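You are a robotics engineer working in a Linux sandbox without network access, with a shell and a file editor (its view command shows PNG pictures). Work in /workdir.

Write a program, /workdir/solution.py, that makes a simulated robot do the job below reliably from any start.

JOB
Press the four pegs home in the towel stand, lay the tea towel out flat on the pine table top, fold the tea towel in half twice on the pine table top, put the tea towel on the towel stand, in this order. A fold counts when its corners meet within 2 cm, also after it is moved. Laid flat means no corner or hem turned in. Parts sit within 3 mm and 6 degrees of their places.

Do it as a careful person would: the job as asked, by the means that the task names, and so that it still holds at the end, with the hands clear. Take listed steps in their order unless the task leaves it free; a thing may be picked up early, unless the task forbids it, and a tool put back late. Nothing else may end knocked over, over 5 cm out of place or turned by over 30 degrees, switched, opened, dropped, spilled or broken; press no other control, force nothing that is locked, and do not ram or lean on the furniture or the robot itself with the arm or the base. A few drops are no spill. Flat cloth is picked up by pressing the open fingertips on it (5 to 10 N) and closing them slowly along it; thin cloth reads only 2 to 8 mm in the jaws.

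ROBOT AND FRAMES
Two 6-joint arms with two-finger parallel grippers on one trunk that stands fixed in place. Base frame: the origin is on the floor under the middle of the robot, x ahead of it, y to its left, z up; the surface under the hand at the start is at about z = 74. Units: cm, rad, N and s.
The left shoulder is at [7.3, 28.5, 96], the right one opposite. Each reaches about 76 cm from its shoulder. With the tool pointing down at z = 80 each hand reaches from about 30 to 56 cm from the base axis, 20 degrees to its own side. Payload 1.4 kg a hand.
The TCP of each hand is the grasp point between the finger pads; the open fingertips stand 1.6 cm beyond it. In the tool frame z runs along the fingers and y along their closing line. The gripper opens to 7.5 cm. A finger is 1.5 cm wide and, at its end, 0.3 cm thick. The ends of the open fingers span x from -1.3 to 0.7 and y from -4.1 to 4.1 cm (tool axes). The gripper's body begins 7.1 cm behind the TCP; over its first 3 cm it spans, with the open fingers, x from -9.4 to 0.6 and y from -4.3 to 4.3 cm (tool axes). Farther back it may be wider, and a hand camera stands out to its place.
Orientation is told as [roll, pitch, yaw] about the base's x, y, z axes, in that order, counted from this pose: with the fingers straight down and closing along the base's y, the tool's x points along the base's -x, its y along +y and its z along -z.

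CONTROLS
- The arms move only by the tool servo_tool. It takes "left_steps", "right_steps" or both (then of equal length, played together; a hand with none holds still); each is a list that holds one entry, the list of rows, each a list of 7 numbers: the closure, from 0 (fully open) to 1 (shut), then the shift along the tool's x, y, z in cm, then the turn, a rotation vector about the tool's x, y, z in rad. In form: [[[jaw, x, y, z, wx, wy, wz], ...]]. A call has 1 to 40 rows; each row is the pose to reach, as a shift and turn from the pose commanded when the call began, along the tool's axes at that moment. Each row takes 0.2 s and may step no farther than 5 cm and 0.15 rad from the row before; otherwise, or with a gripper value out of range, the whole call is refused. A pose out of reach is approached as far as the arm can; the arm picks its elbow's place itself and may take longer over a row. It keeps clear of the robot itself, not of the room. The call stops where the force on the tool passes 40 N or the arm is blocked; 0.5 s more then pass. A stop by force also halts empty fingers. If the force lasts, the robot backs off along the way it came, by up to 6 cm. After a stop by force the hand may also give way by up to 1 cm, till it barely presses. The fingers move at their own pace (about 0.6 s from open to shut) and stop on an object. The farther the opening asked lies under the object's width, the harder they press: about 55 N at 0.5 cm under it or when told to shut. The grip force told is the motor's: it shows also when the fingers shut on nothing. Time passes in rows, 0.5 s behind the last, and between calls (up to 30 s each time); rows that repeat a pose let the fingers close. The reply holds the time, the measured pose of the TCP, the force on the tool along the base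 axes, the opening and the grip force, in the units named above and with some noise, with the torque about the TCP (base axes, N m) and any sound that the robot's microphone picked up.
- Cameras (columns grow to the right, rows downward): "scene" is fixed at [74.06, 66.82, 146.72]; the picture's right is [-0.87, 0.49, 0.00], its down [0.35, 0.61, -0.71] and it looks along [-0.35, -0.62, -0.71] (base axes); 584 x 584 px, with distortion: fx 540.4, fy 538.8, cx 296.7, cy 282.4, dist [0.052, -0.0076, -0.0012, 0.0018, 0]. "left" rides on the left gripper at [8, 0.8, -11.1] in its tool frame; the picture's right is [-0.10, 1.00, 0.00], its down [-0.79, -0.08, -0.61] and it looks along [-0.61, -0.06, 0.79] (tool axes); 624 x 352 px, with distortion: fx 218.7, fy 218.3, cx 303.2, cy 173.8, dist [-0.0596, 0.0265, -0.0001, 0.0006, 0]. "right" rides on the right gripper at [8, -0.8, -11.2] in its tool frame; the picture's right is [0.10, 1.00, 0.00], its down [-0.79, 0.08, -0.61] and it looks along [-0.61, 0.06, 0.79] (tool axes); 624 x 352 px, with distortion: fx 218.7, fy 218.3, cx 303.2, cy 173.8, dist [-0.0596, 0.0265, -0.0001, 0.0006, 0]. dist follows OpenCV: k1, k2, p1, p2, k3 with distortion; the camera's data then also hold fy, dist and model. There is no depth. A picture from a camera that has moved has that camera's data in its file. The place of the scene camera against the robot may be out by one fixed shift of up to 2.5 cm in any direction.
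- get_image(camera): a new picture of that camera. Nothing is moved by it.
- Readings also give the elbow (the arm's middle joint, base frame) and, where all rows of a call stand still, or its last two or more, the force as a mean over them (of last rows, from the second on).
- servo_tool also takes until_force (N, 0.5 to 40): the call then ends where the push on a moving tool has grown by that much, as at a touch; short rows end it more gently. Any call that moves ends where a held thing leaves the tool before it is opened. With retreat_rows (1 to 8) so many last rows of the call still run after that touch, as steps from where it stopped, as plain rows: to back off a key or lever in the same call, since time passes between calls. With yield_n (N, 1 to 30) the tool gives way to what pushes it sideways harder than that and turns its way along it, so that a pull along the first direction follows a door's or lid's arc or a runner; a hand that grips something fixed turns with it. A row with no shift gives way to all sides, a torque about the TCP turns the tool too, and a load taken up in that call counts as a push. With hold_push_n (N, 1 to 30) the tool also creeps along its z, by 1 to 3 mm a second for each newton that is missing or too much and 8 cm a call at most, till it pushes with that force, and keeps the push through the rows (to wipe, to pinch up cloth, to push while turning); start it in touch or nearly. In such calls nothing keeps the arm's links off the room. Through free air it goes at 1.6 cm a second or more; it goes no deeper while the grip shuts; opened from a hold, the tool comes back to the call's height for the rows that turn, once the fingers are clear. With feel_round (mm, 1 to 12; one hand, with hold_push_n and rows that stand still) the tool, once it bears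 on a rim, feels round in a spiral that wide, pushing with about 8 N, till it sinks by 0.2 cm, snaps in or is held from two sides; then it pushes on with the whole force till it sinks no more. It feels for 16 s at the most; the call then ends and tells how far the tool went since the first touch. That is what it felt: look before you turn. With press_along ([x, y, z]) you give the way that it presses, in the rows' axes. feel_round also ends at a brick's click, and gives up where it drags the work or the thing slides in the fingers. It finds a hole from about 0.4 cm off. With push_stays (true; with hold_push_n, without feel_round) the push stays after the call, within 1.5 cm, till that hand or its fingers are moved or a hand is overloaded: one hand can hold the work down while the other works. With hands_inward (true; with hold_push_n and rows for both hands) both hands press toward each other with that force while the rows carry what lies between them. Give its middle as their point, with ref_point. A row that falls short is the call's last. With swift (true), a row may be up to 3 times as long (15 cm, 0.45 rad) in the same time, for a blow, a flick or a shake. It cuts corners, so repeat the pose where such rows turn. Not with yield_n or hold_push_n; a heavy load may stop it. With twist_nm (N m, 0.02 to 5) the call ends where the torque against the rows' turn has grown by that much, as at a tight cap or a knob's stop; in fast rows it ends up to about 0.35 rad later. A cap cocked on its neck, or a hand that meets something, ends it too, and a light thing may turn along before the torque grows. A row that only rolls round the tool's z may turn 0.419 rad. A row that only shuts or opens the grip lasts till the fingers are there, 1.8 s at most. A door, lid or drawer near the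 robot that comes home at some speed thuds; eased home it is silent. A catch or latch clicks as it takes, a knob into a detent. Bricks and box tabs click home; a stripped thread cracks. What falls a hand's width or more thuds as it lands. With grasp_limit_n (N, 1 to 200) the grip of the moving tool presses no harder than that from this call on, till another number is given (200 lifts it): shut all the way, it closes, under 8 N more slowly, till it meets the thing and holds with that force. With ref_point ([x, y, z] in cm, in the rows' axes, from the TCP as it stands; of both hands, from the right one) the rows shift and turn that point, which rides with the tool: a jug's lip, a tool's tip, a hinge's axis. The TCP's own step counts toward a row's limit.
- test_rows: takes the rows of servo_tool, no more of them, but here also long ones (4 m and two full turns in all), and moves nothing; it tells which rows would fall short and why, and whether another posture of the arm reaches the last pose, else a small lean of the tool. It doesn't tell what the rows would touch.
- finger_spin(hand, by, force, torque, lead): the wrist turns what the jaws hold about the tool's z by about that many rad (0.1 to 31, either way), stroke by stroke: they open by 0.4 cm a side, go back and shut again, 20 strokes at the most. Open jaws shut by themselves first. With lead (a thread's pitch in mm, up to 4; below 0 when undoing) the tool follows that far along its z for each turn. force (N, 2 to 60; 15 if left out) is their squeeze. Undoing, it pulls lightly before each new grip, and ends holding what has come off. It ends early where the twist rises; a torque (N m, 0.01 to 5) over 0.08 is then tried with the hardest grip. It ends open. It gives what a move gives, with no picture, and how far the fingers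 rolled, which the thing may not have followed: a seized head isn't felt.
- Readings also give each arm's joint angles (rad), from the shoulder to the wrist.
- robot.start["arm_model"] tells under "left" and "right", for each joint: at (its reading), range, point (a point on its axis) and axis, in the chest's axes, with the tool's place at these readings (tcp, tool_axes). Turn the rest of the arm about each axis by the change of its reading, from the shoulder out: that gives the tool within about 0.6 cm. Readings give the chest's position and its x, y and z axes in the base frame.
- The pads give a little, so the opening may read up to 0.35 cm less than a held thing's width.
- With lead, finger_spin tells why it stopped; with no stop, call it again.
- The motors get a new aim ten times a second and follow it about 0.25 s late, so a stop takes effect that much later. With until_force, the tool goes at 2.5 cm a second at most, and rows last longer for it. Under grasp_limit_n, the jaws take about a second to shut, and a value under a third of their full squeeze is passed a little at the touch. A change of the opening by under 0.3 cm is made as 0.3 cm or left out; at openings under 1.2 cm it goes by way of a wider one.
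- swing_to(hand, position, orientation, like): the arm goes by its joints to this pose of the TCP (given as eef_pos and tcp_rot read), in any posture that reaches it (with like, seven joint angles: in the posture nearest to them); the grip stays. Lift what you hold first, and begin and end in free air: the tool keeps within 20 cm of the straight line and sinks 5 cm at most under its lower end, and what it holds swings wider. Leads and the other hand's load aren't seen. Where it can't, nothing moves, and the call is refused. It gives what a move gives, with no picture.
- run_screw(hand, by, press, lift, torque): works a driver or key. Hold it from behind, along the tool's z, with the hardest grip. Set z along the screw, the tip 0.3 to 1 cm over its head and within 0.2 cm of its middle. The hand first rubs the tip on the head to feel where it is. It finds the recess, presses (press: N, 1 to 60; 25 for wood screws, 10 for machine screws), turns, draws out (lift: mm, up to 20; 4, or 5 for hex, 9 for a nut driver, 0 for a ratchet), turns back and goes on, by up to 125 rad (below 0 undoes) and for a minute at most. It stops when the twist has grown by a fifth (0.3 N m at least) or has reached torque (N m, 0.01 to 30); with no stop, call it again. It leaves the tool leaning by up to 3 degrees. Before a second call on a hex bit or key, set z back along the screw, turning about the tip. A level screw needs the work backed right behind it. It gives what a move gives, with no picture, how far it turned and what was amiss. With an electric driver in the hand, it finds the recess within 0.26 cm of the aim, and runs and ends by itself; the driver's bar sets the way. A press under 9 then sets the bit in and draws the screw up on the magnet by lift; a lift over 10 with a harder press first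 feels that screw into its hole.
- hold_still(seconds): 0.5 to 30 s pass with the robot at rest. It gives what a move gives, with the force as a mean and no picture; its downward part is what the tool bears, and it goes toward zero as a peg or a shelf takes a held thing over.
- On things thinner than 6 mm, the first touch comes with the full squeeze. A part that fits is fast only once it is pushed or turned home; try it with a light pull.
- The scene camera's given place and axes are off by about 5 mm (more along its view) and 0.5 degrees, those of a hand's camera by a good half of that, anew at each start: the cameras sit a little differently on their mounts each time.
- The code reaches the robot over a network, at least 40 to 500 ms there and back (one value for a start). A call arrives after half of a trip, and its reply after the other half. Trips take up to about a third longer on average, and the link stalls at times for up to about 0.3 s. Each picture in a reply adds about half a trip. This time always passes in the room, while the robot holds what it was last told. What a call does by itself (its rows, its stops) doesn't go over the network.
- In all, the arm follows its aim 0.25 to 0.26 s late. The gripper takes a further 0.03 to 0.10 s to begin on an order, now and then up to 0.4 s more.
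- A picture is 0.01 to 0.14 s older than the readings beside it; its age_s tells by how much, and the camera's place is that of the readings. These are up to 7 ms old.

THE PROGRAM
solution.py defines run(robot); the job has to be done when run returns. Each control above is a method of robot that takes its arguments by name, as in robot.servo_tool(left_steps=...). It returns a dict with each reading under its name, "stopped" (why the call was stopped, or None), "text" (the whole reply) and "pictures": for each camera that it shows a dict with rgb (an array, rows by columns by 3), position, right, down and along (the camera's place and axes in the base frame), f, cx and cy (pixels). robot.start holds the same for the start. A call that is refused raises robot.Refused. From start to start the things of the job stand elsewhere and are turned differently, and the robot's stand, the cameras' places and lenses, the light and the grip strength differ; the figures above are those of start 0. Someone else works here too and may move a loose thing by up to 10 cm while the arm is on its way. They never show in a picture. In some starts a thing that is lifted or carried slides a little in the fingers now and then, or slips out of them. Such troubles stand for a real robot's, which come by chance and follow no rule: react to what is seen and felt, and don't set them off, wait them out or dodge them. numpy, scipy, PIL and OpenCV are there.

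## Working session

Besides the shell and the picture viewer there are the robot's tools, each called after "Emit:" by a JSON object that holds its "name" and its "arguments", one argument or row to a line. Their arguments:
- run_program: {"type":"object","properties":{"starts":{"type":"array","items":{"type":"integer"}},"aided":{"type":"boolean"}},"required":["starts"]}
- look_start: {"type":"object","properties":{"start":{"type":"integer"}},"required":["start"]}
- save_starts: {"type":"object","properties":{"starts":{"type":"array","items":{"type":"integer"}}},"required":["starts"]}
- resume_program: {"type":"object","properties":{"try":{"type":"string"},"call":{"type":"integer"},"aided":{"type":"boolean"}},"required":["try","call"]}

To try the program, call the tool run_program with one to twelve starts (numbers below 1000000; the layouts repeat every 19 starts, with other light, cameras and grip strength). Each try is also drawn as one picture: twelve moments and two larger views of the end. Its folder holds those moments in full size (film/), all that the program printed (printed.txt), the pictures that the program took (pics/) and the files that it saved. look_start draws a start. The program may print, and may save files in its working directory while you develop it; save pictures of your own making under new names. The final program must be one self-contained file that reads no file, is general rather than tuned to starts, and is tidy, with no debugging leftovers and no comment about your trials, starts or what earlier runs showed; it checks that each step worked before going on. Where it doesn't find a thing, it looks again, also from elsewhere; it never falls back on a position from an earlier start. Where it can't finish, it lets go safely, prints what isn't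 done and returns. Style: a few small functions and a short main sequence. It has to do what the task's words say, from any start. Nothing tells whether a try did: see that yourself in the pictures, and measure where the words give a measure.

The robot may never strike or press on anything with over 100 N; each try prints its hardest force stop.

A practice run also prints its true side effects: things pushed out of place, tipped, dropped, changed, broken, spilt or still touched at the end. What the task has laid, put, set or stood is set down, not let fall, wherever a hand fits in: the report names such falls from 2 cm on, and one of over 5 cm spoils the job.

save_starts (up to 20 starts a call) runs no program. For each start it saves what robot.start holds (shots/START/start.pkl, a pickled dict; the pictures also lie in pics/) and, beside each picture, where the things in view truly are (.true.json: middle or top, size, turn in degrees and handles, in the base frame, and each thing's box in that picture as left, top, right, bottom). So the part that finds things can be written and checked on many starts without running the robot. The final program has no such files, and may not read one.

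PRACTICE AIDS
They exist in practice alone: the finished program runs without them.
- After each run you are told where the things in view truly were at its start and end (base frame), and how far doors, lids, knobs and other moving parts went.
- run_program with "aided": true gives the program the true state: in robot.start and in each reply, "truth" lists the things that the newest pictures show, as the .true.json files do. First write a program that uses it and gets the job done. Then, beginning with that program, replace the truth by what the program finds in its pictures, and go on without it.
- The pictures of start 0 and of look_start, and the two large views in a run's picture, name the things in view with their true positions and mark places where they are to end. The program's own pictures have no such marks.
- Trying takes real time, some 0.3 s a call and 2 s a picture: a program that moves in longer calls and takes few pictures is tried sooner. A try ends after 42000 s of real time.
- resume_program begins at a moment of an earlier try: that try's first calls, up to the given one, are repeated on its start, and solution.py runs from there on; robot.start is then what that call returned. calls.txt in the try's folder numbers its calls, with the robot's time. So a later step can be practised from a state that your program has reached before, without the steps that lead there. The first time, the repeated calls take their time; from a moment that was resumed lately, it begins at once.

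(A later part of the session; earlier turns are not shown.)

View /workdir/view/a.png

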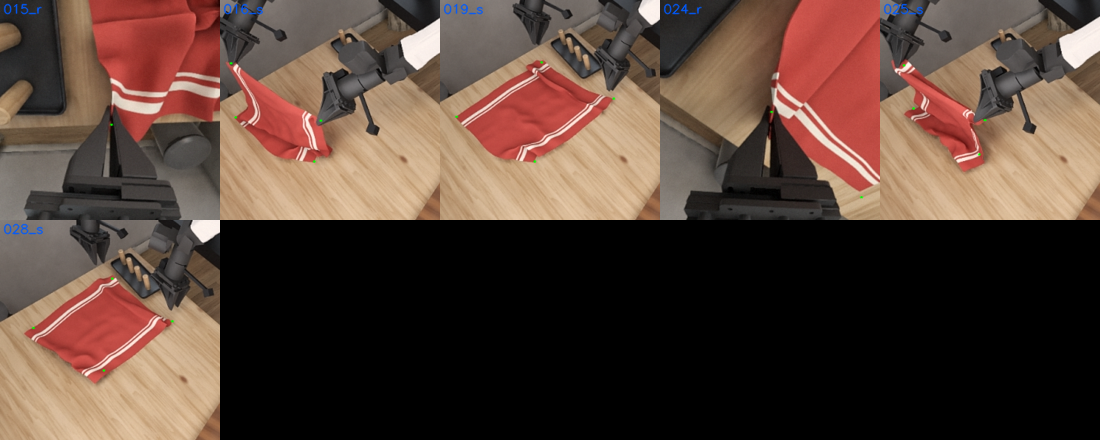

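```bash
cd /workdir && ls && wc -l src/*.py dev/*.py && cat build.sh
```

```text
__pycache__
build.sh
dev
pics
runs
shots
solution.py
src
start0
view
   75 src/p1_base.py
   93 src/p2_view.py
  114 src/p3_find.py
  149 src/p5_arm.py
   84 src/p6_cell.py
  149 src/p7_pegs.py
    6 src/p9_main.py
   12 dev/an.py
   31 dev/c1.py
   21 dev/c2.py
   24 dev/c3.py
   23 dev/c4.py
   41 dev/c5.py
   72 dev/c6.py
    1 dev/cases.py
   57 dev/clib.py
   48 dev/debug.py
   27 dev/dv.py
   23 dev/e1.py
    6 dev/e2.py
   28 dev/geo.py
   36 dev/kin.py
    8 dev/near.py
   18 dev/sh.py
   19 dev/sheet.py
    8 dev/stack.py
   19 dev/t1.py
   21 dev/t10.py
   13 dev/t11.py
   24 dev/t12.py
    8 dev/t13.py
   11 dev/t14.py
   28 dev/t15.py
   47 dev/t16.py
   13 dev/t17.py
   13 dev/t18.py
    3 dev/t19.py
   16 dev/t2.py
   15 dev/t3.py
   12 dev/t4.py
   16 dev/t5.py
   42 dev/t6.py
   18 dev/t7.py
   14 dev/t8.py
    9 dev/t9.py
   16 dev/top.py
   75 dev/track.py
   23 dev/x1.py
   15 dev/x2.py
   12 dev/x3.py
   46 dev/x4.py
   12 dev/x5.py
   85 dev/xlib.py
 1799 total
#!/bin/bash
cd /workdir; cat src/p*.py dev/debug.py "$@" > solution.py; python3 -m py_compile solution.py; date
```

```bash
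cd /workdir && cat src/p1_base.py src/p2_view.py src/p5_arm.py
```

```text
"""Pegs into the towel stand, tea towel laid flat, folded twice and put on the stand."""
import copy
import itertools
from functools import partial

import cv2
import numpy as np
from scipy.optimize import least_squares
from scipy.spatial.transform import Rotation

TABLE = 74.0
BOARD = TABLE + 1.7
BOARD_HALF, HOLE_HALF, HOLE_RADIUS = 14.0, 12.25, 0.92
PEG_LENGTH, PEG_RADIUS = 6.0, 0.9
UP = np.array([0.0, 0.0, 1.0])
DOWN = np.diag([-1.0, 1.0, -1.0])
RANDOM = np.random.default_rng(0)


class Trouble(Exception):
    """A step could not be done."""


# ---------------------------------------------------------------- geometry

def rot(vector):
    return Rotation.from_rotvec(np.array(vector, float)).as_matrix()


def rotvec(matrix):
    return Rotation.from_matrix(matrix).as_rotvec()


def norm(vector):
    return np.linalg.norm(vector, axis=-1)


def unit(vector):
    return vector / (norm(vector)[..., None] + 1e-9)


def at(point, z):
    return np.array([point[0], point[1], z], float)


def way(degrees):
    """The level direction with this heading."""
    angle = np.radians(degrees)
    return np.stack([np.cos(angle), np.sin(angle), 0 * angle], -1)


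def heading(vector):
    return np.degrees(np.arctan2(vector[1], vector[0]))


def motion(pivot, vector):
    """The turn by a rotation vector about pivot, as a 4 x 4 matrix."""
    matrix = np.eye(4)
    matrix[:3, :3] = rot(vector)
    matrix[:3, 3] = pivot - matrix[:3, :3] @ pivot
    return matrix


def moved(matrix, point, axes):
    return matrix[:3, :3] @ point + matrix[:3, 3], matrix[:3, :3] @ axes


def lean(towards, degrees):
    """The turn that swings downward fingers towards a heading."""
    return rot(way(towards - 90.0) * np.radians(degrees))


def hand(facing):
    """Fingers straight down, the hand's camera looking towards this heading."""
    return rot(UP * np.radians(facing)) @ DOWN


# ---------------------------------------------------------------- pictures

class View:
    """A picture with the place of its camera."""

    def __init__(self, picture):
        self.rgb = picture["rgb"].astype(np.float32)
        self.eye = np.array(picture["position"], float)
        self.axes = np.array([picture[k] for k in ("right", "down", "along")], float)
        self.focal, self.middle = np.array([picture["f"], picture["fy"]]), np.array([picture["cx"], picture["cy"]])
        self.dist = picture["dist"]
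        self.hidden = np.zeros(self.rgb.shape[:2], np.uint8)

    def corrected(self, error, shift=0.0):
        view, (eye, axes) = copy.copy(self), moved(error, self.eye, self.axes.T)
        view.eye, view.axes = eye + shift, axes.T
        return view

    def project(self, points):
        local = (np.asarray(points) - self.eye) @ self.axes.T
        depth = np.maximum(local[..., 2], 1e-3)
        x, y = np.clip(local[..., 0] / depth, -3, 3), np.clip(local[..., 1] / depth, -3, 3)
        k1, k2, p1, p2, k3 = self.dist
        r2 = np.minimum(x * x + y * y, 3.5)
        gain = 1 + r2 * (k1 + r2 * (k2 + r2 * k3))
        u = x * gain + 2 * p1 * x * y + p2 * (r2 + 2 * x * x)
        v = y * gain + 2 * p2 * x * y + p1 * (r2 + 2 * y * y)
        return np.stack([u, v], -1) * self.focal + self.middle

    def slide(self, points, z):
        """The points moved along their lines of sight to the height z."""
        rays = np.asarray(points) - self.eye
        return self.eye + rays * (z - self.eye[2]) / rays[..., 2:]

    def hide(self, points, margin=7):
        """Marks the convex hull of the points as not to be looked at."""
        hull = cv2.convexHull(np.round(self.project(points)).astype(np.int32))
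        cv2.fillConvexPoly(self.hidden, hull, 1)
        cv2.polylines(self.hidden, [hull], True, 1, margin)

    def tones(self, blur):
        """The blurred colours over the brightness around them; not a number where hidden."""
        around = cv2.blur(cv2.blur(self.rgb.mean(2), (31, 31)), (31, 31)) + 20
        tones = cv2.GaussianBlur(self.rgb, (0, 0), blur) / around[..., None]
        tones[self.hidden > 0] = np.nan
        return tones


def sample(image, pixels):
    pixels = pixels.astype(np.float32)
    return cv2.remap(image, pixels[..., 0], pixels[..., 1], cv2.INTER_LINEAR, borderValue=(np.nan,) * 4)


def edge_merit(view, outlines, merit, blur):
    """How well each point of each convex outline lies on an edge; merit judges the tones inside and outside."""
    pixels, tones = view.project(outlines), view.tones(blur)
    outward = unit(np.gradient(pixels, axis=1)[..., ::-1] * [1, -1])
    sense = np.sign(((pixels - pixels.mean(1, keepdims=True)) * outward).sum((1, 2)))
    outward *= 1.4 * blur * sense[:, None, None]
    return np.nan_to_num(merit(sample(tones, pixels - outward), sample(tones, pixels + outward)))


def fit(view, outline, merit, guess, spread, blur=2.0, count=3000):
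    """Searches guess +- spread for the values whose outline lies best on edges. Gives them and their merit."""
    guess, spread = np.array(guess, float), np.array(spread, float)
    tries = guess + spread * RANDOM.uniform(-1, 1, (count, len(guess)))
    for width in np.geomspace(blur, 0.8, 9):
        merits = edge_merit(view, outline(tries), merit, width).mean(1)
        best = tries[np.argsort(-merits)[:24]]
        pick = RANDOM.integers(0, len(best), (3, 600))
        tries = best[pick[0] // 2] + 0.6 * (best[pick[1]] - best[pick[2]])
        tries += 0.008 * width * spread * RANDOM.normal(size=tries.shape)
        tries = np.clip(np.r_[best, tries], guess - spread, guess + spread)
    note(view, outline(best[:1])[0], merits.max(), best[0])
    return best[0], merits.max()


def black_inside(inside, outside):
    return np.tanh(np.maximum(0.8 - inside.sum(-1) / (outside.sum(-1) + 1e-3), 0) / 0.3)


def browner_inside(inside, outside):
    return np.tanh((outside - inside) @ [-0.1, 0.6, 0.5] / 0.2)


def any_edge(inside, outside):
    return np.tanh(norm(outside - inside) / 0.4)


def note(*a):
    pass


# ---------------------------------------------------------------- the arms

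FINGER = 1.6
STIFFNESS = 1900.0, 7800.0, 7800.0


class Arm:
    """One arm. A pose is a pair of the TCP's place and the tool's axes, corrected for the wrist's measured twist."""

    def __init__(self, robot, side):
        self.robot, self.side, self.state = robot, side, robot.start
        self.root = at(robot.start["arm_model"][side]["point"][0], robot.start["chest position"][2])
        self.twist, self.jaw = np.zeros(3), float(self.width() < 7)
        self.command, self.sounds = self.reading(), ""

    def width(self):
        return self.state[self.side + "_gripper_width"]

    def reading(self):
        turn = Rotation.from_euler("xyz", self.state[self.side + "_tcp_rot"]).as_matrix() @ DOWN
        return np.array(self.state[self.side + "_eef_pos"], float), turn

    def joints(self, point, turn):
        """For a pose: the places of shoulder, wrist and hub, and the axes of the two joints between the last two."""
        hub = point - 16.55 * turn[:, 2] - 4.4 * turn[:, 0]
        out = unit(at(hub - self.root, 0))
        across = np.cross(UP, out)
        down = unit(turn[:, 2] - across * (turn[:, 2] @ across))
        return self.root + 2 * out, hub - 7.4 * down, hub, across, np.cross(across, down)

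    def reaches(self, point, turn, margin=1.5):
        point, turn = self.as_read(point, turn)
        shoulder, wrist, hub, across, back = self.joints(point, turn)
        span, out = min(norm(wrist - shoulder), 51.5), np.cross(across, UP)
        forearm = np.arctan2((wrist - shoulder)[2], (wrist - shoulder) @ out) - np.arccos((span - 62 / span) / 50.4)
        pitch = np.arctan2((hub - wrist) @ out, (wrist - hub)[2])
        return span < 51.45 - margin and forearm - pitch < 0.17 and back @ turn[:, 0] > np.cos(2.0)

    def error(self, point, turn, twist):
        """What takes a pose as read to the true one if the wrist's joints are off by twist.

        The readings are right in place, though not in angle, for fingers that point straight down ahead."""
        def bend(point, turn):
            _, wrist, hub, across, back = self.joints(point, turn)
            return motion(wrist, twist[1] * across) @ motion(hub, twist[0] * back + twist[2] * turn[:, 2])

        ahead, error = self.root + [35, 0, -15], bend(point, turn)
        error[:3, 3] += ahead - moved(bend(ahead, DOWN), ahead, DOWN)[0]
        return error

    def as_true(self, point, turn):
        return moved(self.error(point, turn, self.twist), point, turn)

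    def as_read(self, point, turn):
        pose = point, turn
        for _ in range(2):
            pose = moved(np.linalg.inv(self.error(*pose, self.twist)), point, turn)
        return pose

    def pose(self):
        return self.as_true(*self.reading())

    def goal(self):
        return self.as_true(*self.command)

    def outward(self, point, tilt):
        """The pose at point whose fingers lean away from the shoulder by tilt."""
        facing = heading(np.asarray(point) - self.root)
        return np.array(point, float), lean(facing, tilt) @ hand(facing)

    def least_tilt(self, point, least=5):
        return next((t for t in range(least, 60, 2) if self.reaches(*self.outward(point, t))), 60)

    def pressing(self, point, turn, force):
        """The pose to command so that the soft joints press straight down with force at this pose."""
        shoulder, wrist = self.joints(point, turn)[:2]
        pose = point, turn
        for pivot, stiffness in zip((wrist, self.state[self.side + "_elbow"], shoulder), STIFFNESS):
            pose = moved(motion(pivot, np.cross(point - pivot, -force * UP) / stiffness), *pose)
        return pose

    def rows(self, poses, jaw):
        origin, axes = self.command
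        poses = [self.as_read(*pose) for pose in poses]
        self.command = poses[-1]
        self.jaw = self.jaw if jaw is None else jaw
        return [[[self.jaw, *(axes.T @ (point - origin)), *rotvec(axes.T @ turn)] for point, turn in poses]]

    def move(self, *poses, **options):
        move({self: poses}, **options)

    def grip(self, jaw):
        play({self: [self.goal()] * 2}, jaw)

    def shift(self, vector, **options):
        point, turn = self.goal()
        self.move((point + vector, turn), **options)

    def anchor(self):
        """In free air: makes the commanded pose known again."""
        point, turn = self.command = self.reading()
        angles = Rotation.from_matrix(turn @ DOWN).as_euler("xyz")
        self.state = self.robot.swing_to(hand=self.side, position=list(point), orientation=list(angles),
                                         like=self.state[self.side + "_joint angles"])

    def look(self):
        view = View(self.robot.get_image(camera=self.side)["pictures"][self.side])
        point, turn = self.reading()
        parts = [itertools.product((-9, -0.2), (-5.3, 5.3), (-7, -10))]
        for side in (-1, 1):
            inner = side * self.width() / 2
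            parts.append([*itertools.product((-1.3, 0.8), (inner, inner + side * 0.4), [1.8]),
                          *itertools.product((-4, 0.8), (inner, inner + side * 2.6), [-6]),
                          *itertools.product((-9, 0.5), (inner - side * 2, inner + side * 2.6), [-7.5])])
        for part in parts:
            view.hide(point + np.array(list(part)) @ turn.T)
        return view.corrected(self.error(point, turn, self.twist))


def play(paths, jaw=None, **options):
    """Runs one row for each pose of each arm's path."""
    for first in range(0, max(map(len, paths.values())), 40):
        steps = {arm.side + "_steps": arm.rows(path[first:first + 40], jaw) for arm, path in paths.items()}
        reply = next(iter(paths)).robot.servo_tool(**steps, **options)
        for arm in paths:
            arm.state = reply
            arm.sounds += reply.get("heard") or ""
        stopped = reply["stopped"] or next((key for key in reply if "out of reach" in key), None)
        if stopped:
            for arm in paths:
                arm.command = arm.reading()
            raise Trouble(stopped)


def between(first, last, share):
    return first[0] + share * (last[0] - first[0]), first[1] @ rot(share * rotvec(first[1].T @ last[1]))


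def move(stations, jaw=None, step=4.0, rest=1):
    """Takes the arms together through their lists of poses, in straight lines."""
    paths = {arm: [arm.goal()] for arm in stations}
    for poses in zip(*stations.values()):
        legs = [(path[-1], pose) for path, pose in zip(paths.values(), poses)]
        count = 1 + int(max(max(norm(b[0] - a[0]) / step, norm(rotvec(a[1].T @ b[1])) / 0.13) for a, b in legs))
        for path, leg in zip(paths.values(), legs):
            path += [between(*leg, (i + 1) / count) for i in range(count)]
    play({arm: path[1:] + path[-1:] * rest for arm, path in paths.items()}, jaw)
```

```bash
cd /workdir && cat src/p6_cell.py src/p7_pegs.py src/p9_main.py
```

```text
# ---------------------------------------------------------------- the workplace

class Cell:
    """Both arms, the scene camera and what is known of the stand."""

    def __init__(self, robot):
        self.robot, self.left, self.right = robot, Arm(robot, "left"), Arm(robot, "right")
        self.scene_error, self.stand = (np.eye(4), np.zeros(3)), None

    def scene(self):
        return View(self.robot.get_image(camera="scene")["pictures"]["scene"]).corrected(*self.scene_error)

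    def park(self, *arms, jaw=None):
        move({arm: [arm.outward(at([29, 0.85 * arm.root[1]], 99), 10)] for arm in arms}, jaw)

    def stand_views(self):
        yield self.scene()
        for place, tilt in (([30, 26, 104], 20), ([36, 42, 106], 25), ([38, 14, 102], 20)):
            self.left.move(self.left.outward(place, tilt))
            yield self.left.look()

    def locate_stand(self):
        for view in self.stand_views():
            self.stand = find_stand(view)
            if self.stand is not None:
                return self.stand
        raise Trouble("the stand is not to be seen")


def sight_holes(view, tilt):
    board = fit_board(view, tilt)
    guesses = [] if board is None else on_board(board[None], square([0, 0, 0], HOLE_HALF, 0))[0]
    holes = [find_hole(view, guess, 1.6, least=0.25) for guess in guesses]
    return np.array([hole for hole in holes if hole is not None]).reshape(-1, 3)


def solve_mounts(stand, sightings):
    """Fits the stand, a twist for each of the three cameras and a shift for each picture to the holes seen."""
    def misses(values):
        holes = square(values[:3], HOLE_HALF, BOARD)
        twists, shifts = values[3:12].reshape(3, 3), values[12:].reshape(-1, 3)
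        errors = [twists / [[0.008], [0.07], [0.07]]]
        for (camera, error, view, seen), shift in zip(sightings, shifts):
            nearest = holes[norm(seen[:, None] - square(stand, HOLE_HALF, BOARD)).argmin(1)]
            errors += [(view.corrected(error(twists[camera]), shift).project(nearest) - view.project(seen)) / 0.5,
                       shift / (0.3 if camera else 1.5)]
        return np.concatenate([np.ravel(error) for error in errors])

    result = least_squares(misses, np.r_[stand, np.zeros(9 + 3 * len(sightings))], loss="soft_l1", x_scale="jac")
    log('shifts', result.x[15:])
    return result.x[:3], result.x[3:12].reshape(3, 3), result.x[12:15], result.cost


def calibrate(cell):
    """Measures from the stand's holes how the scene camera and the wrists truly sit."""
    left, right = cell.left, cell.right
    for veer in (0, -14, 14):
        cell.park(left, right, jaw=1.0)
        stand, sightings = cell.locate_stand(), []
        for arm, place, tilt in ((right, [35, stand[1] - 32, 100], 32), (right, [42, stand[1] - 29, 94], 42),
                                 (left, [30, stand[1] - 9, 101], 17), (left, [35, stand[1] + 10, 97], 20)):
            if arm is left:
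                cell.park(right)
            facing = heading(at(stand, 0) - place) + veer
            arm.move((np.array(place), lean(facing, tilt) @ hand(facing)))
            view = arm.look()
            sightings.append((1 + (arm is right), partial(arm.error, *arm.reading()), view, sight_holes(view, 8)))
        cell.park(left)
        view = cell.scene()
        sightings.insert(0, (0, partial(motion, view.eye), view, sight_holes(view, 0)))
        stand, twists, shift, cost = solve_mounts(stand, sightings)
        counts = [len(sighting[3]) for sighting in sightings]
        log("calibration", stand, np.degrees(twists), shift, cost, counts, truth('towel stand')[:1] and truth('towel stand')[0]['centre'])
        if cost < 45 and min(sum(counts[1:3]), sum(counts[3:])) >= 5:
            cell.stand, cell.scene_error = stand, (motion(view.eye, twists[0]), shift)
            left.twist, right.twist = twists[1:]
            return
    raise Trouble("the cameras could not be matched to the stand")


def log(*a):
    pass


# ---------------------------------------------------------------- the pegs

GRIP_HEIGHT = 4.0
TRAY_FLOOR = TABLE + 0.4
RELAY = np.array([40.0, -4.0, TABLE])


def holds_peg(arm):
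    return 1.4 < arm.width() < 2.1


def over_peg(arm, foot, height, tilt):
    """The pose that puts the middle of the pads on the upright through foot, so high above it."""
    point, turn = arm.outward(foot + height * UP, tilt)
    return point + 0.6 * turn[:, 0], turn


def take_standing_peg(arm, foot, tilt):
    """Grips an upright peg. Gives where its foot is in the tool's axes."""
    for height, spread in ((11.5, 2.2), (8.0, 1.0)):
        arm.move(over_peg(arm, foot, height, tilt), jaw=0.5)
        foot = find_standing_peg(arm.look(), foot, spread)
        if foot is None:
            raise Trouble("the peg is no longer where it was")
    arm.move(over_peg(arm, foot, GRIP_HEIGHT, tilt), step=2)
    arm.grip(1.0)
    point, turn = arm.pose()
    return (turn.T @ (foot - point)) * [1, 0, 1]


def carrying(arm, drop, foot, tilt):
    """The pose that brings the held peg's foot, at drop in the tool's axes, to this place."""
    if not holds_peg(arm):
        raise Trouble("the peg is not in the fingers")
    turn = arm.outward(foot, tilt)[1]
    return foot - turn @ drop, turn


def stand_peg(arm, drop, tilt):
    """Stands the held peg between the two hands."""
    arm.move(carrying(arm, drop, RELAY + 3 * UP, tilt))
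    arm.look(); log("carried", arm.width(), pegs_near(arm))
    arm.move(carrying(arm, drop, RELAY - 0.7 * UP, tilt), step=1)
    arm.grip(0.5)
    arm.shift(8 * UP, step=2)


def peg_in_tray(arm):
    for place in ([41, -24], [41, -35], [45, -29], [42, -15]):
        arm.move(arm.outward(at(place, 92), -4), jaw=0.5)
        foot = find_standing_peg(arm.look(), at(place, TRAY_FLOOR), np.array([7.5, 10]), count=12000, least=0.62)
        if foot is not None:
            return foot
    raise Trouble("no peg is to be seen")


def fetch_peg(cell):
    """The right hand brings a peg from the tray to the left one. Gives its foot."""
    right = cell.right
    foot = peg_in_tray(right)
    drop = take_standing_peg(right, foot, 5)
    right.shift(7 * UP, step=2)
    right.move((at(RELAY, right.goal()[0][2]), right.outward(RELAY, 5)[1]))
    stand_peg(right, drop, 5)
    foot = find_standing_peg(right.look(), RELAY, 2.0)
    cell.park(right)
    if foot is None:
        raise Trouble("the peg did not stay upright")
    return foot


def held_foot(arm, drop):
    point, turn = arm.pose()
    return point + turn @ drop


def touch_down(arm, point, turn):
    """Comes down on point always by the same way, so that friction and play in the joints leave the same error."""
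    out, aside = unit(at(point - arm.root, 0)), turn[:, 1]
    arm.move((at(arm.goal()[0], point[2] + 2.4), turn), (point + 2.6 * UP - 1.5 * out + 1.3 * aside, turn),
             (point + 1.3 * UP, turn), (point + 0.6 * UP, turn), (point - 0.1 * UP, turn),
             arm.pressing(point - 0.3 * UP, turn, 3.0), step=1.6)


def press_home(arm, turn, level):
    """Tries the peg with a light push and, if it sinks under level, presses until it snaps. Tells whether it is in."""
    start, arm.sounds = arm.pose()[0], ""
    for force in (13, 22, 31):
        arm.move(arm.pressing(start - 0.5 * UP, turn, force), step=2.5, rest=2)
        z = arm.pose()[0][2]
        arm.move(arm.pressing(at(start, level - 0.8), turn, 1.0), step=3)
        log("press", force, z - level, arm.pose()[0][2] - level)
        if "snap" in arm.sounds or arm.pose()[0][2] > level - 0.35:
            break
    return "snap" in arm.sounds or arm.pose()[0][2] < level - 0.35


def work_peg_in(arm, drop, hole, tilt):
    """Sets the held peg a little beyond the hole, sees the miss, and corrects it until the peg goes home."""
    point, turn = carrying(arm, drop, hole + 0.9 * unit(at(hole - arm.root, 0)), tilt)
    level, first, aims = 0, hole, []
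    for _ in range(10):
        touch_down(arm, point, turn)
        foot, height = held_foot(arm, drop), arm.pose()[0][2]
        miss = find_miss(arm.look(), foot, at(hole, foot[2]))
        level, hole = max(level, height), foot + miss
        log("peck", miss, 'foot', foot - first, 'hole', hole - first, 'land', arm.pose()[0] - point, arm.width(), pegs_near(arm))
        if not holds_peg(arm) or norm((hole - first)[:2]) > 1.3:
            break
        if (height < level - 0.15 or norm(miss) < 0.22) and press_home(arm, turn, level):
            return True
        aims.append(point + miss)
        point = np.mean(aims[-3:], axis=0)
    return False


def insert_peg(cell, foot, hole):
    arm = cell.left
    tilt = arm.least_tilt(hole + (GRIP_HEIGHT + 2.5) * UP, 10)
    drop = take_standing_peg(arm, foot, tilt)
    arm.shift(4 * UP, step=2)
    point, turn = arm.pose()
    drop = turn.T @ (find_foot(arm.look(), held_foot(arm, drop)) - point)
    log("held", drop, tilt, pegs_near(arm))
    out = unit(at(hole - arm.root, 0))
    above = carrying(arm, drop, hole + 5.5 * UP - (tilt - 10) / 12 * out, tilt)
    arm.move((at(arm.goal()[0], above[0][2]), arm.goal()[1]), above)
    hole = find_hole(arm.look(), hole, 2.5)
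    if hole is not None:
        arm.move(carrying(arm, drop, hole + 2.5 * UP, tilt))
        hole = find_hole(arm.look(), hole, 1.2)
    if hole is None or not work_peg_in(arm, drop, hole, tilt):
        arm.move((at(arm.goal()[0], above[0][2]), arm.goal()[1]), carrying(arm, drop, RELAY + 7 * UP, tilt))
        stand_peg(arm, drop, tilt)
        raise Trouble("the peg did not go into its hole")
    log('home', held_foot(arm, drop) - hole)
    arm.grip(0.5)
    arm.move((arm.goal()[0] + 3 * UP - out, above[1]), above, step=2)
    arm.look(); log('DONE', pegs_near(arm))
    cell.park(arm)


def press_pegs(cell):
    for k in np.argsort(-norm(square(cell.stand, HOLE_HALF, BOARD) - cell.left.root)):
        foot = fetch_peg(cell)
        cell.locate_stand(); log('stand', cell.stand)
        insert_peg(cell, foot, square(cell.stand, HOLE_HALF, BOARD)[k])


def run(robot):
    cell = Cell(robot)
    calibrate(cell)
    press_pegs(cell)
```

```bash
cd /workdir && cat src/p3_find.py dev/debug.py dev/clib.py
```

```text
# ---------------------------------------------------------------- finding the stand and the pegs

def square(stand, half, z):
    """The corners of a square about the middle of a stand, which is given as x, y and heading."""
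    return at(stand, z) + half * np.sqrt(2) * way(stand[2] + 45 + 90 * np.arange(4.0))


def on_board(values, points):
    """Points given about the middle of a board's top, for each row of values: x, y, z, heading and two tilts."""
    axes = Rotation.from_euler("zxy", values[:, 3:], degrees=True).as_matrix()
    return values[:, None, :3] + points @ axes.swapaxes(1, 2)


def fit_board(view, tilt):
    """The place of the stand's board as a view shows it, seemingly tilted by up to tilt; or None."""
    out = way(np.repeat(90 * np.arange(4.0), 14))
    rim = BOARD_HALF * out + np.tile(np.linspace(-1, 1, 14), 4)[:, None] * (BOARD_HALF - 0.7) * np.cross(UP, out)

    def outline(v):
        top = on_board(v, rim)
        facing = ((view.eye - top) * (on_board(v, rim + out) - top)).sum(-1) > 0
        return top - (BOARD - TABLE) * facing[..., None] * UP

    found, _ = fit(view, outline, browner_inside, [54, 32, BOARD, 0, 0, 0], [17, 24, 0, 47, 0, 0], blur=6, count=9000)
    for blur in (4, 2):
        found, merit = fit(view, outline, browner_inside, found, [2.5, 2.5, 3, 5, tilt, tilt], blur)
    return found if merit > 0.4 else None


def find_stand(view):
    """The stand's x, y and heading, or None."""
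    found = fit_board(view, 0)
    return None if found is None else np.r_[view.slide(found[:3], BOARD)[:2], found[3]]


def find_hole(view, guess, spread, least=0.45):
    """The middle of a hole near guess and at its height, or None."""
    rim = guess + HOLE_RADIUS * way(np.arange(0, 360, 10.0))
    shift, merit = fit(view, lambda v: rim + v[:, None], black_inside, [0, 0, 0], [spread, spread, 0], blur=1.5)
    return guess + shift if merit > least else None


def peg_outline(eye, middles, axes):
    """Outlines of pegs with these middles and directions."""
    axes = np.broadcast_to(unit(axes), middles.shape)
    side = PEG_RADIUS * unit(np.cross(axes, eye - middles))
    near, half = np.cross(side, axes), PEG_LENGTH / 2 - 0.05
    level = ((eye - middles) * axes).sum(1)[:, None]
    angles = np.linspace(0.25, np.pi - 0.25, 9)[:, None, None]
    run = np.linspace(0.4 - half, half - 0.4, 11)[:, None, None]
    parts = []
    for end in (1, -1):
        bulge = end * np.sign(level + end * half) * near
        parts += [end * (side * np.cos(angles) - half * axes) + bulge * np.sin(angles), end * (run * axes - side)]
    return middles[:, None] + np.concatenate(parts).swapaxes(0, 1)


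def peg_edge(inside, outside):
    """An edge with bare wood inside it."""
    red, green, blue = np.moveaxis(inside / (inside.sum(-1, keepdims=True) + 0.1), -1, 0)
    return any_edge(inside, outside) * np.clip((red - blue) / 0.06, 0, 1) * np.clip((0.2 - red + green) / 0.05, 0, 1)


def find_standing_peg(view, foot, spread, count=3000, least=0.2):
    """The foot of an upright peg within spread of foot and at its height, or None."""
    def outline(v):
        return peg_outline(view.eye, v, UP)

    rise = PEG_LENGTH / 2 * UP
    middle, _ = fit(view, outline, peg_edge, foot + rise, at(spread * np.ones(2), 0), count=count)
    middle, merit = fit(view, outline, peg_edge, middle, [0.6, 0.6, 0.6], blur=1.2, count=1000)
    return at(middle, foot[2]) if merit > least else None


def find_foot(view, foot):
    """Where the foot of the upright peg in the fingers shows, near the given place; that place if it doesn't."""
    rim = np.roll(peg_outline(view.eye, (foot + PEG_LENGTH / 2 * UP)[None], UP)[0], 2, axis=0)[:13]
    shift, merit = fit(view, lambda v: rim + v[:, None], any_edge, [0, 0, 0], [0.7, 0.7, 0], blur=1.5, count=1000)
    return foot + shift if merit > 0.2 else foot


def find_miss(view, foot, hole):
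    """The way from a peg's foot on the board to the hole under it, by the black crescent beside the foot."""
    away = unit(at(foot - view.eye, 0))
    axes, patch = np.array([away, np.cross(UP, away)]), np.float32([[3, 3], [3, -3], [-3, -3], [-3, 3]])
    corners = view.project(foot + patch @ axes).astype(np.float32)
    grid = np.stack(np.meshgrid(*map(np.arange, corners.min(0).round(), corners.max(0))), -1).astype(np.float32)
    u, v = np.moveaxis(cv2.perspectiveTransform(grid, cv2.getPerspectiveTransform(corners, patch)), -1, 0).astype(float)
    guess, distance = axes @ (hole - foot), away @ (foot - view.eye)
    used = ((np.hypot(u - guess[0], v - guess[1]) < 1.45) | (np.hypot(u, v) < 1.3)) & (u < 0.7)
    grey = sample(view.rgb.mean(2), grid)[used]
    grey, shade = grey / np.median(grey), np.exp(-(v / 0.7) ** 2)

    def drawn(edge, blur):
        return cv2.GaussianBlur(np.clip(0.5 - edge / (np.hypot(*np.gradient(edge)) + 1e-6), 0, 1), (0, 0), blur)

    def misfit(x):
        du, dv = u - x[0], v - x[1]
        peg_rim = np.hypot(np.minimum(du, 0), dv) - PEG_RADIUS * (1 + np.maximum(du, 0) / distance)
        peg = drawn(peg_rim, x[4])
        board = 1 - drawn(np.minimum(peg_rim, np.hypot(du - x[2], dv - x[3]) - HOLE_RADIUS), x[4])
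        tones = [peg * k for k in (1, v, v * v, shade)] + [board * k for k in (1, u, v, v * v, shade, u * shade)]
        tones, rest = np.stack(tones, -1)[used], grey - 0.13 * (1 - board - peg)[used]
        return np.r_[tones @ np.linalg.lstsq(tones, rest, rcond=None)[0] - rest, 2 * x[:2], 2 * (x[4] - 0.8)]

    bounds = [-1, -1, -3, -3, 0.4], [1, 1, 3, 3, 1.5]
    best = min((least_squares(misfit, [0, 0, *np.clip(start, -2, 2), 0.8], bounds=bounds, loss="soft_l1", f_scale=0.1,
                              x_scale=0.1, max_nfev=25) for start in (guess, [-0.3, 0.3], [-0.3, -0.3])),
               key=lambda result: result.cost)
    chamfer = 0.17 * min(distance / (view.eye - foot)[2], 1.6)
    log('   fit', best.x, best.cost)
    return (best.x[2:4] + [chamfer, 0]) @ axes


# ---- dev wrapper
import pickle, time, traceback
np.set_printoptions(precision=2, suppress=True, linewidth=200)
DBG = dict(n=0, clock=0, truth=None, fits=[], views=[], calls=0)
LOG = open('log.txt', 'w')
def truth(name):
    return [t for t in DBG['truth'] or [] if t['name'] == name and 'centre' in t]
def log(*a):
    print(f"{DBG['clock']:6.1f} c{DBG['calls']} p{DBG['n']}", *[round(float(x), 2) if isinstance(x, (float, np.floating)) else (x.round(2).tolist() if isinstance(x, np.ndarray) else x) for x in a], file=LOG, flush=True)
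def note(view, outline, merit, x):
    DBG['fits'].append((DBG['n'], view.project(outline), float(merit), np.array(x)))
class Spy:
    def __init__(s, robot): s.r = robot; s.start = robot.start; s.Refused = robot.Refused; DBG['truth'] = robot.start.get('truth')
    def __getattr__(s, name):
        def f(**kw):
            r = getattr(s.r, name)(**kw); DBG['clock'] = r.get('clock', DBG['clock']); DBG['calls'] += 1
            if name == 'get_image': DBG['truth'] = r.get('truth')
            if r.get('heard') or r.get('stopped'): log('  !!', name, r.get('heard'), r.get('stopped'))
            for k in r:
                if 'out of reach' in k: log('  !!', k, r[k])
            return r
        return f
def _spy_view(f):
    def g(self, *a, **k):
        v = f(self, *a, **k); DBG['n'] += 1
        d = dict(v.__dict__); d['rgb'] = v.rgb.astype(np.uint8); d['truth'] = DBG['truth']; d['clock'] = DBG['clock']
        if isinstance(self, Arm): d['pose'] = self.pose(); d['width'] = self.width(); d['q'] = self.state[self.side + '_joint angles']; d['read'] = self.reading()
        pickle.dump(d, open(f"v{DBG['n']:03d}_{getattr(self, 'side', 'scene')}.pkl", 'wb'))
        return v
    return g
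Arm.look = _spy_view(Arm.look); Cell.scene = _spy_view(Cell.scene)
_run = run
def run(robot):
    t = time.time()
    try:
        (experiment if 'experiment' in globals() else _run)(Spy(robot))
    except Exception:
        log(traceback.format_exc()); print(traceback.format_exc().splitlines()[-1][:150])
    pickle.dump(DBG['fits'], open('fits.pk', 'wb')); print('real s', int(time.time() - t))
def pegs_near(arm):
    P = truth('pine peg')
    if not P: return ''
    p, R = arm.pose(); t = min(P, key=lambda t: norm(t['centre'] - p)); c = np.array(t['centre']); S = truth('towel stand'); d = ''
    if S:
        H = square([*S[0]['centre'][:2], S[0]['yaw']], HOLE_HALF, BOARD); d = H[norm(H - c).argmin()] - c; d = d[:2].round(2).tolist() if norm(d[:2]) < 3 else ''
    return f"[true {t['centre']} tilt {t['tilt']} inhand {(R.T @ (c - p)).round(1).tolist()} tohole {d}]"


# ---- cloth experiments
CAL = {0: ([47.95, 27.23, -3.31], [[0.04, -0.32, 0.12], [-1.0, -2.45, 2.97], [0.42, -0.54, -2.44]], [0.77, 0.48, -0.97]),
       10: ([51.86, 29.41, 15.08], [[0.03, 0.24, -0.2], [0.26, 3.63, 0.51], [1.71, 1.23, -2.2]], [-0.34, 0.19, -0.4]),
       11: ([51.69, 37.25, -10.38], [[0.09, -0.06, -0.09], [-1.71, -2.7, -1.34], [-0.53, 5.72, -1.86]], [1.24, -1.28, -0.17]),
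       12: ([51.42, 35.05, 18.93], [[-0.22, -0.02, 0.34], [0.33, -3.1, 0.7], [0.34, 2.33, -1.18]], [-0.01, -0.02, -0.34]),
       2: ([50.01, 41.83, 8.02], [[0.16, -0.0, -0.01], [-2.04, -1.5, 0.56], [2.08, -1.09, -5.65]], [0.74, -0.22, -0.2]),
       8: ([50.16, 30.68, 17.93], [[0.08, 0.16, 0.46], [-1.02, 2.84, 1.76], [1.26, -1.53, -2.0]], [-0.6, 0.74, -0.46]),
       9: ([50.64, 35.45, -5.15], [[-0.12, 0.17, -0.27], [0.53, 2.58, -1.02], [0.99, 2.95, -0.11]], [-0.13, -0.29, -0.1])}
def resumed(robot, start=None):
    robot.start = dict(robot.start, **{'chest position': [0, 0, 96.0], 'arm_model': {h: {'point': [[6.0, y, -4.09]]} for h, y in (('left', 30.), ('right', -30.))}})
    cell = Cell(robot); pic = robot.get_image(camera='scene')['pictures']['scene']; eye = np.array(pic['position'])
    if start is None:
        c = truth('towel stand')[0]['centre']; start = min(CAL, key=lambda s: norm(np.array(CAL[s][0][:2]) - c[:2]))
    stand, tw, shift = CAL[start]; tw = np.radians(tw)
    cell.stand, cell.scene_error = np.array(stand), (motion(eye, tw[0]), np.array(shift)); cell.left.twist, cell.right.twist = tw[1:]
    for arm in (cell.left, cell.right):
        arm.jaw = float(arm.width() < 0.8) or 1 - arm.width() / 7.5
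        arm.command = arm.reading()
    return cell
def corners():
    return np.array(truth('tea towel')[0]['own_corners'])
def report(cell, name, *hands):
    cell.scene(); T = truth('tea towel'); n = DBG['n']
    for arm in hands: arm.look()
    if not T: T = truth('tea towel')
    tips = [(a.pose()[0] + FINGER * a.pose()[1][:, 2]).round(1).tolist() + [a.width()] for a in (cell.left, cell.right)]
    log(name, f'v{n}', *([np.array(T[0]['own_corners']), 'open', T[0]['lies_open'], 'top', T[0]['top_z'], {k: v for k, v in T[0].items() if k not in ('name', 'centre', 'corners', 'top_z', 'own_corners', 'lies_open', 'box')} or ''] if T else []), 'tips', tips)
def cpose(arm, tip, along, side, forward=0):
    facing = along - 90
    turn = lean(along, forward) @ lean(facing, side) @ hand(facing)
    return tip - FINGER * turn[:, 2], turn
def creach(arm, tip, along, side=15, forward=0, margin=1.0):
    for f in range(int(forward), 95, 2):
        p = cpose(arm, tip, along, side, f)
        if arm.reaches(*p, margin): return p
    log('no reach', arm.side, tip); return cpose(arm, tip, along, side, forward)
def ppose(arm, tip, facing, least=5, bias=0):
    for t in range(least, 48, 2):
        turn = lean(facing + 90, bias) @ lean(facing, t) @ hand(facing); p = tip - FINGER * turn[:, 2], turn
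        if arm.reaches(p[0] + 3 * UP, turn, 1.0): return p
    log('no pinch reach', arm.side, tip, facing); return p
def pinch(poses, jaw=0.55, force=7, looks=False, lift=3):
    move({a: [(p + 3 * UP, R)] for a, (p, R) in poses.items()}, jaw)
    move({a: [(p + 0.5 * UP, R), a.pressing(p - 0.3 * UP, R, force)] for a, (p, R) in poses.items()}, step=1.5)
    for a in poses:
        if looks: a.look()
    log('pressed', *[(a.pose()[0] - poses[a][0]).round(1) for a in poses], 'roll', *[np.degrees(a.pose()[1][2, 1]).round(1) for a in poses])
    steps = {a.side + '_steps': [[[j, 0, 0, 0, 0, 0, 0] for j in ((2 * jaw + 1) / 3, (jaw + 2) / 3, 1, 1)]] for a in poses}
    r = next(iter(poses)).robot.servo_tool(**steps)
    for a in poses: a.state, a.jaw = r, 1.0
    w = [a.width() for a in poses]
    for _ in range(3):
        try: move({a: [(p + lift * UP, R)] for a, (p, R) in poses.items()}, step=2); break
        except Trouble: pass
    log('pinched', w, [a.width() for a in poses])
```

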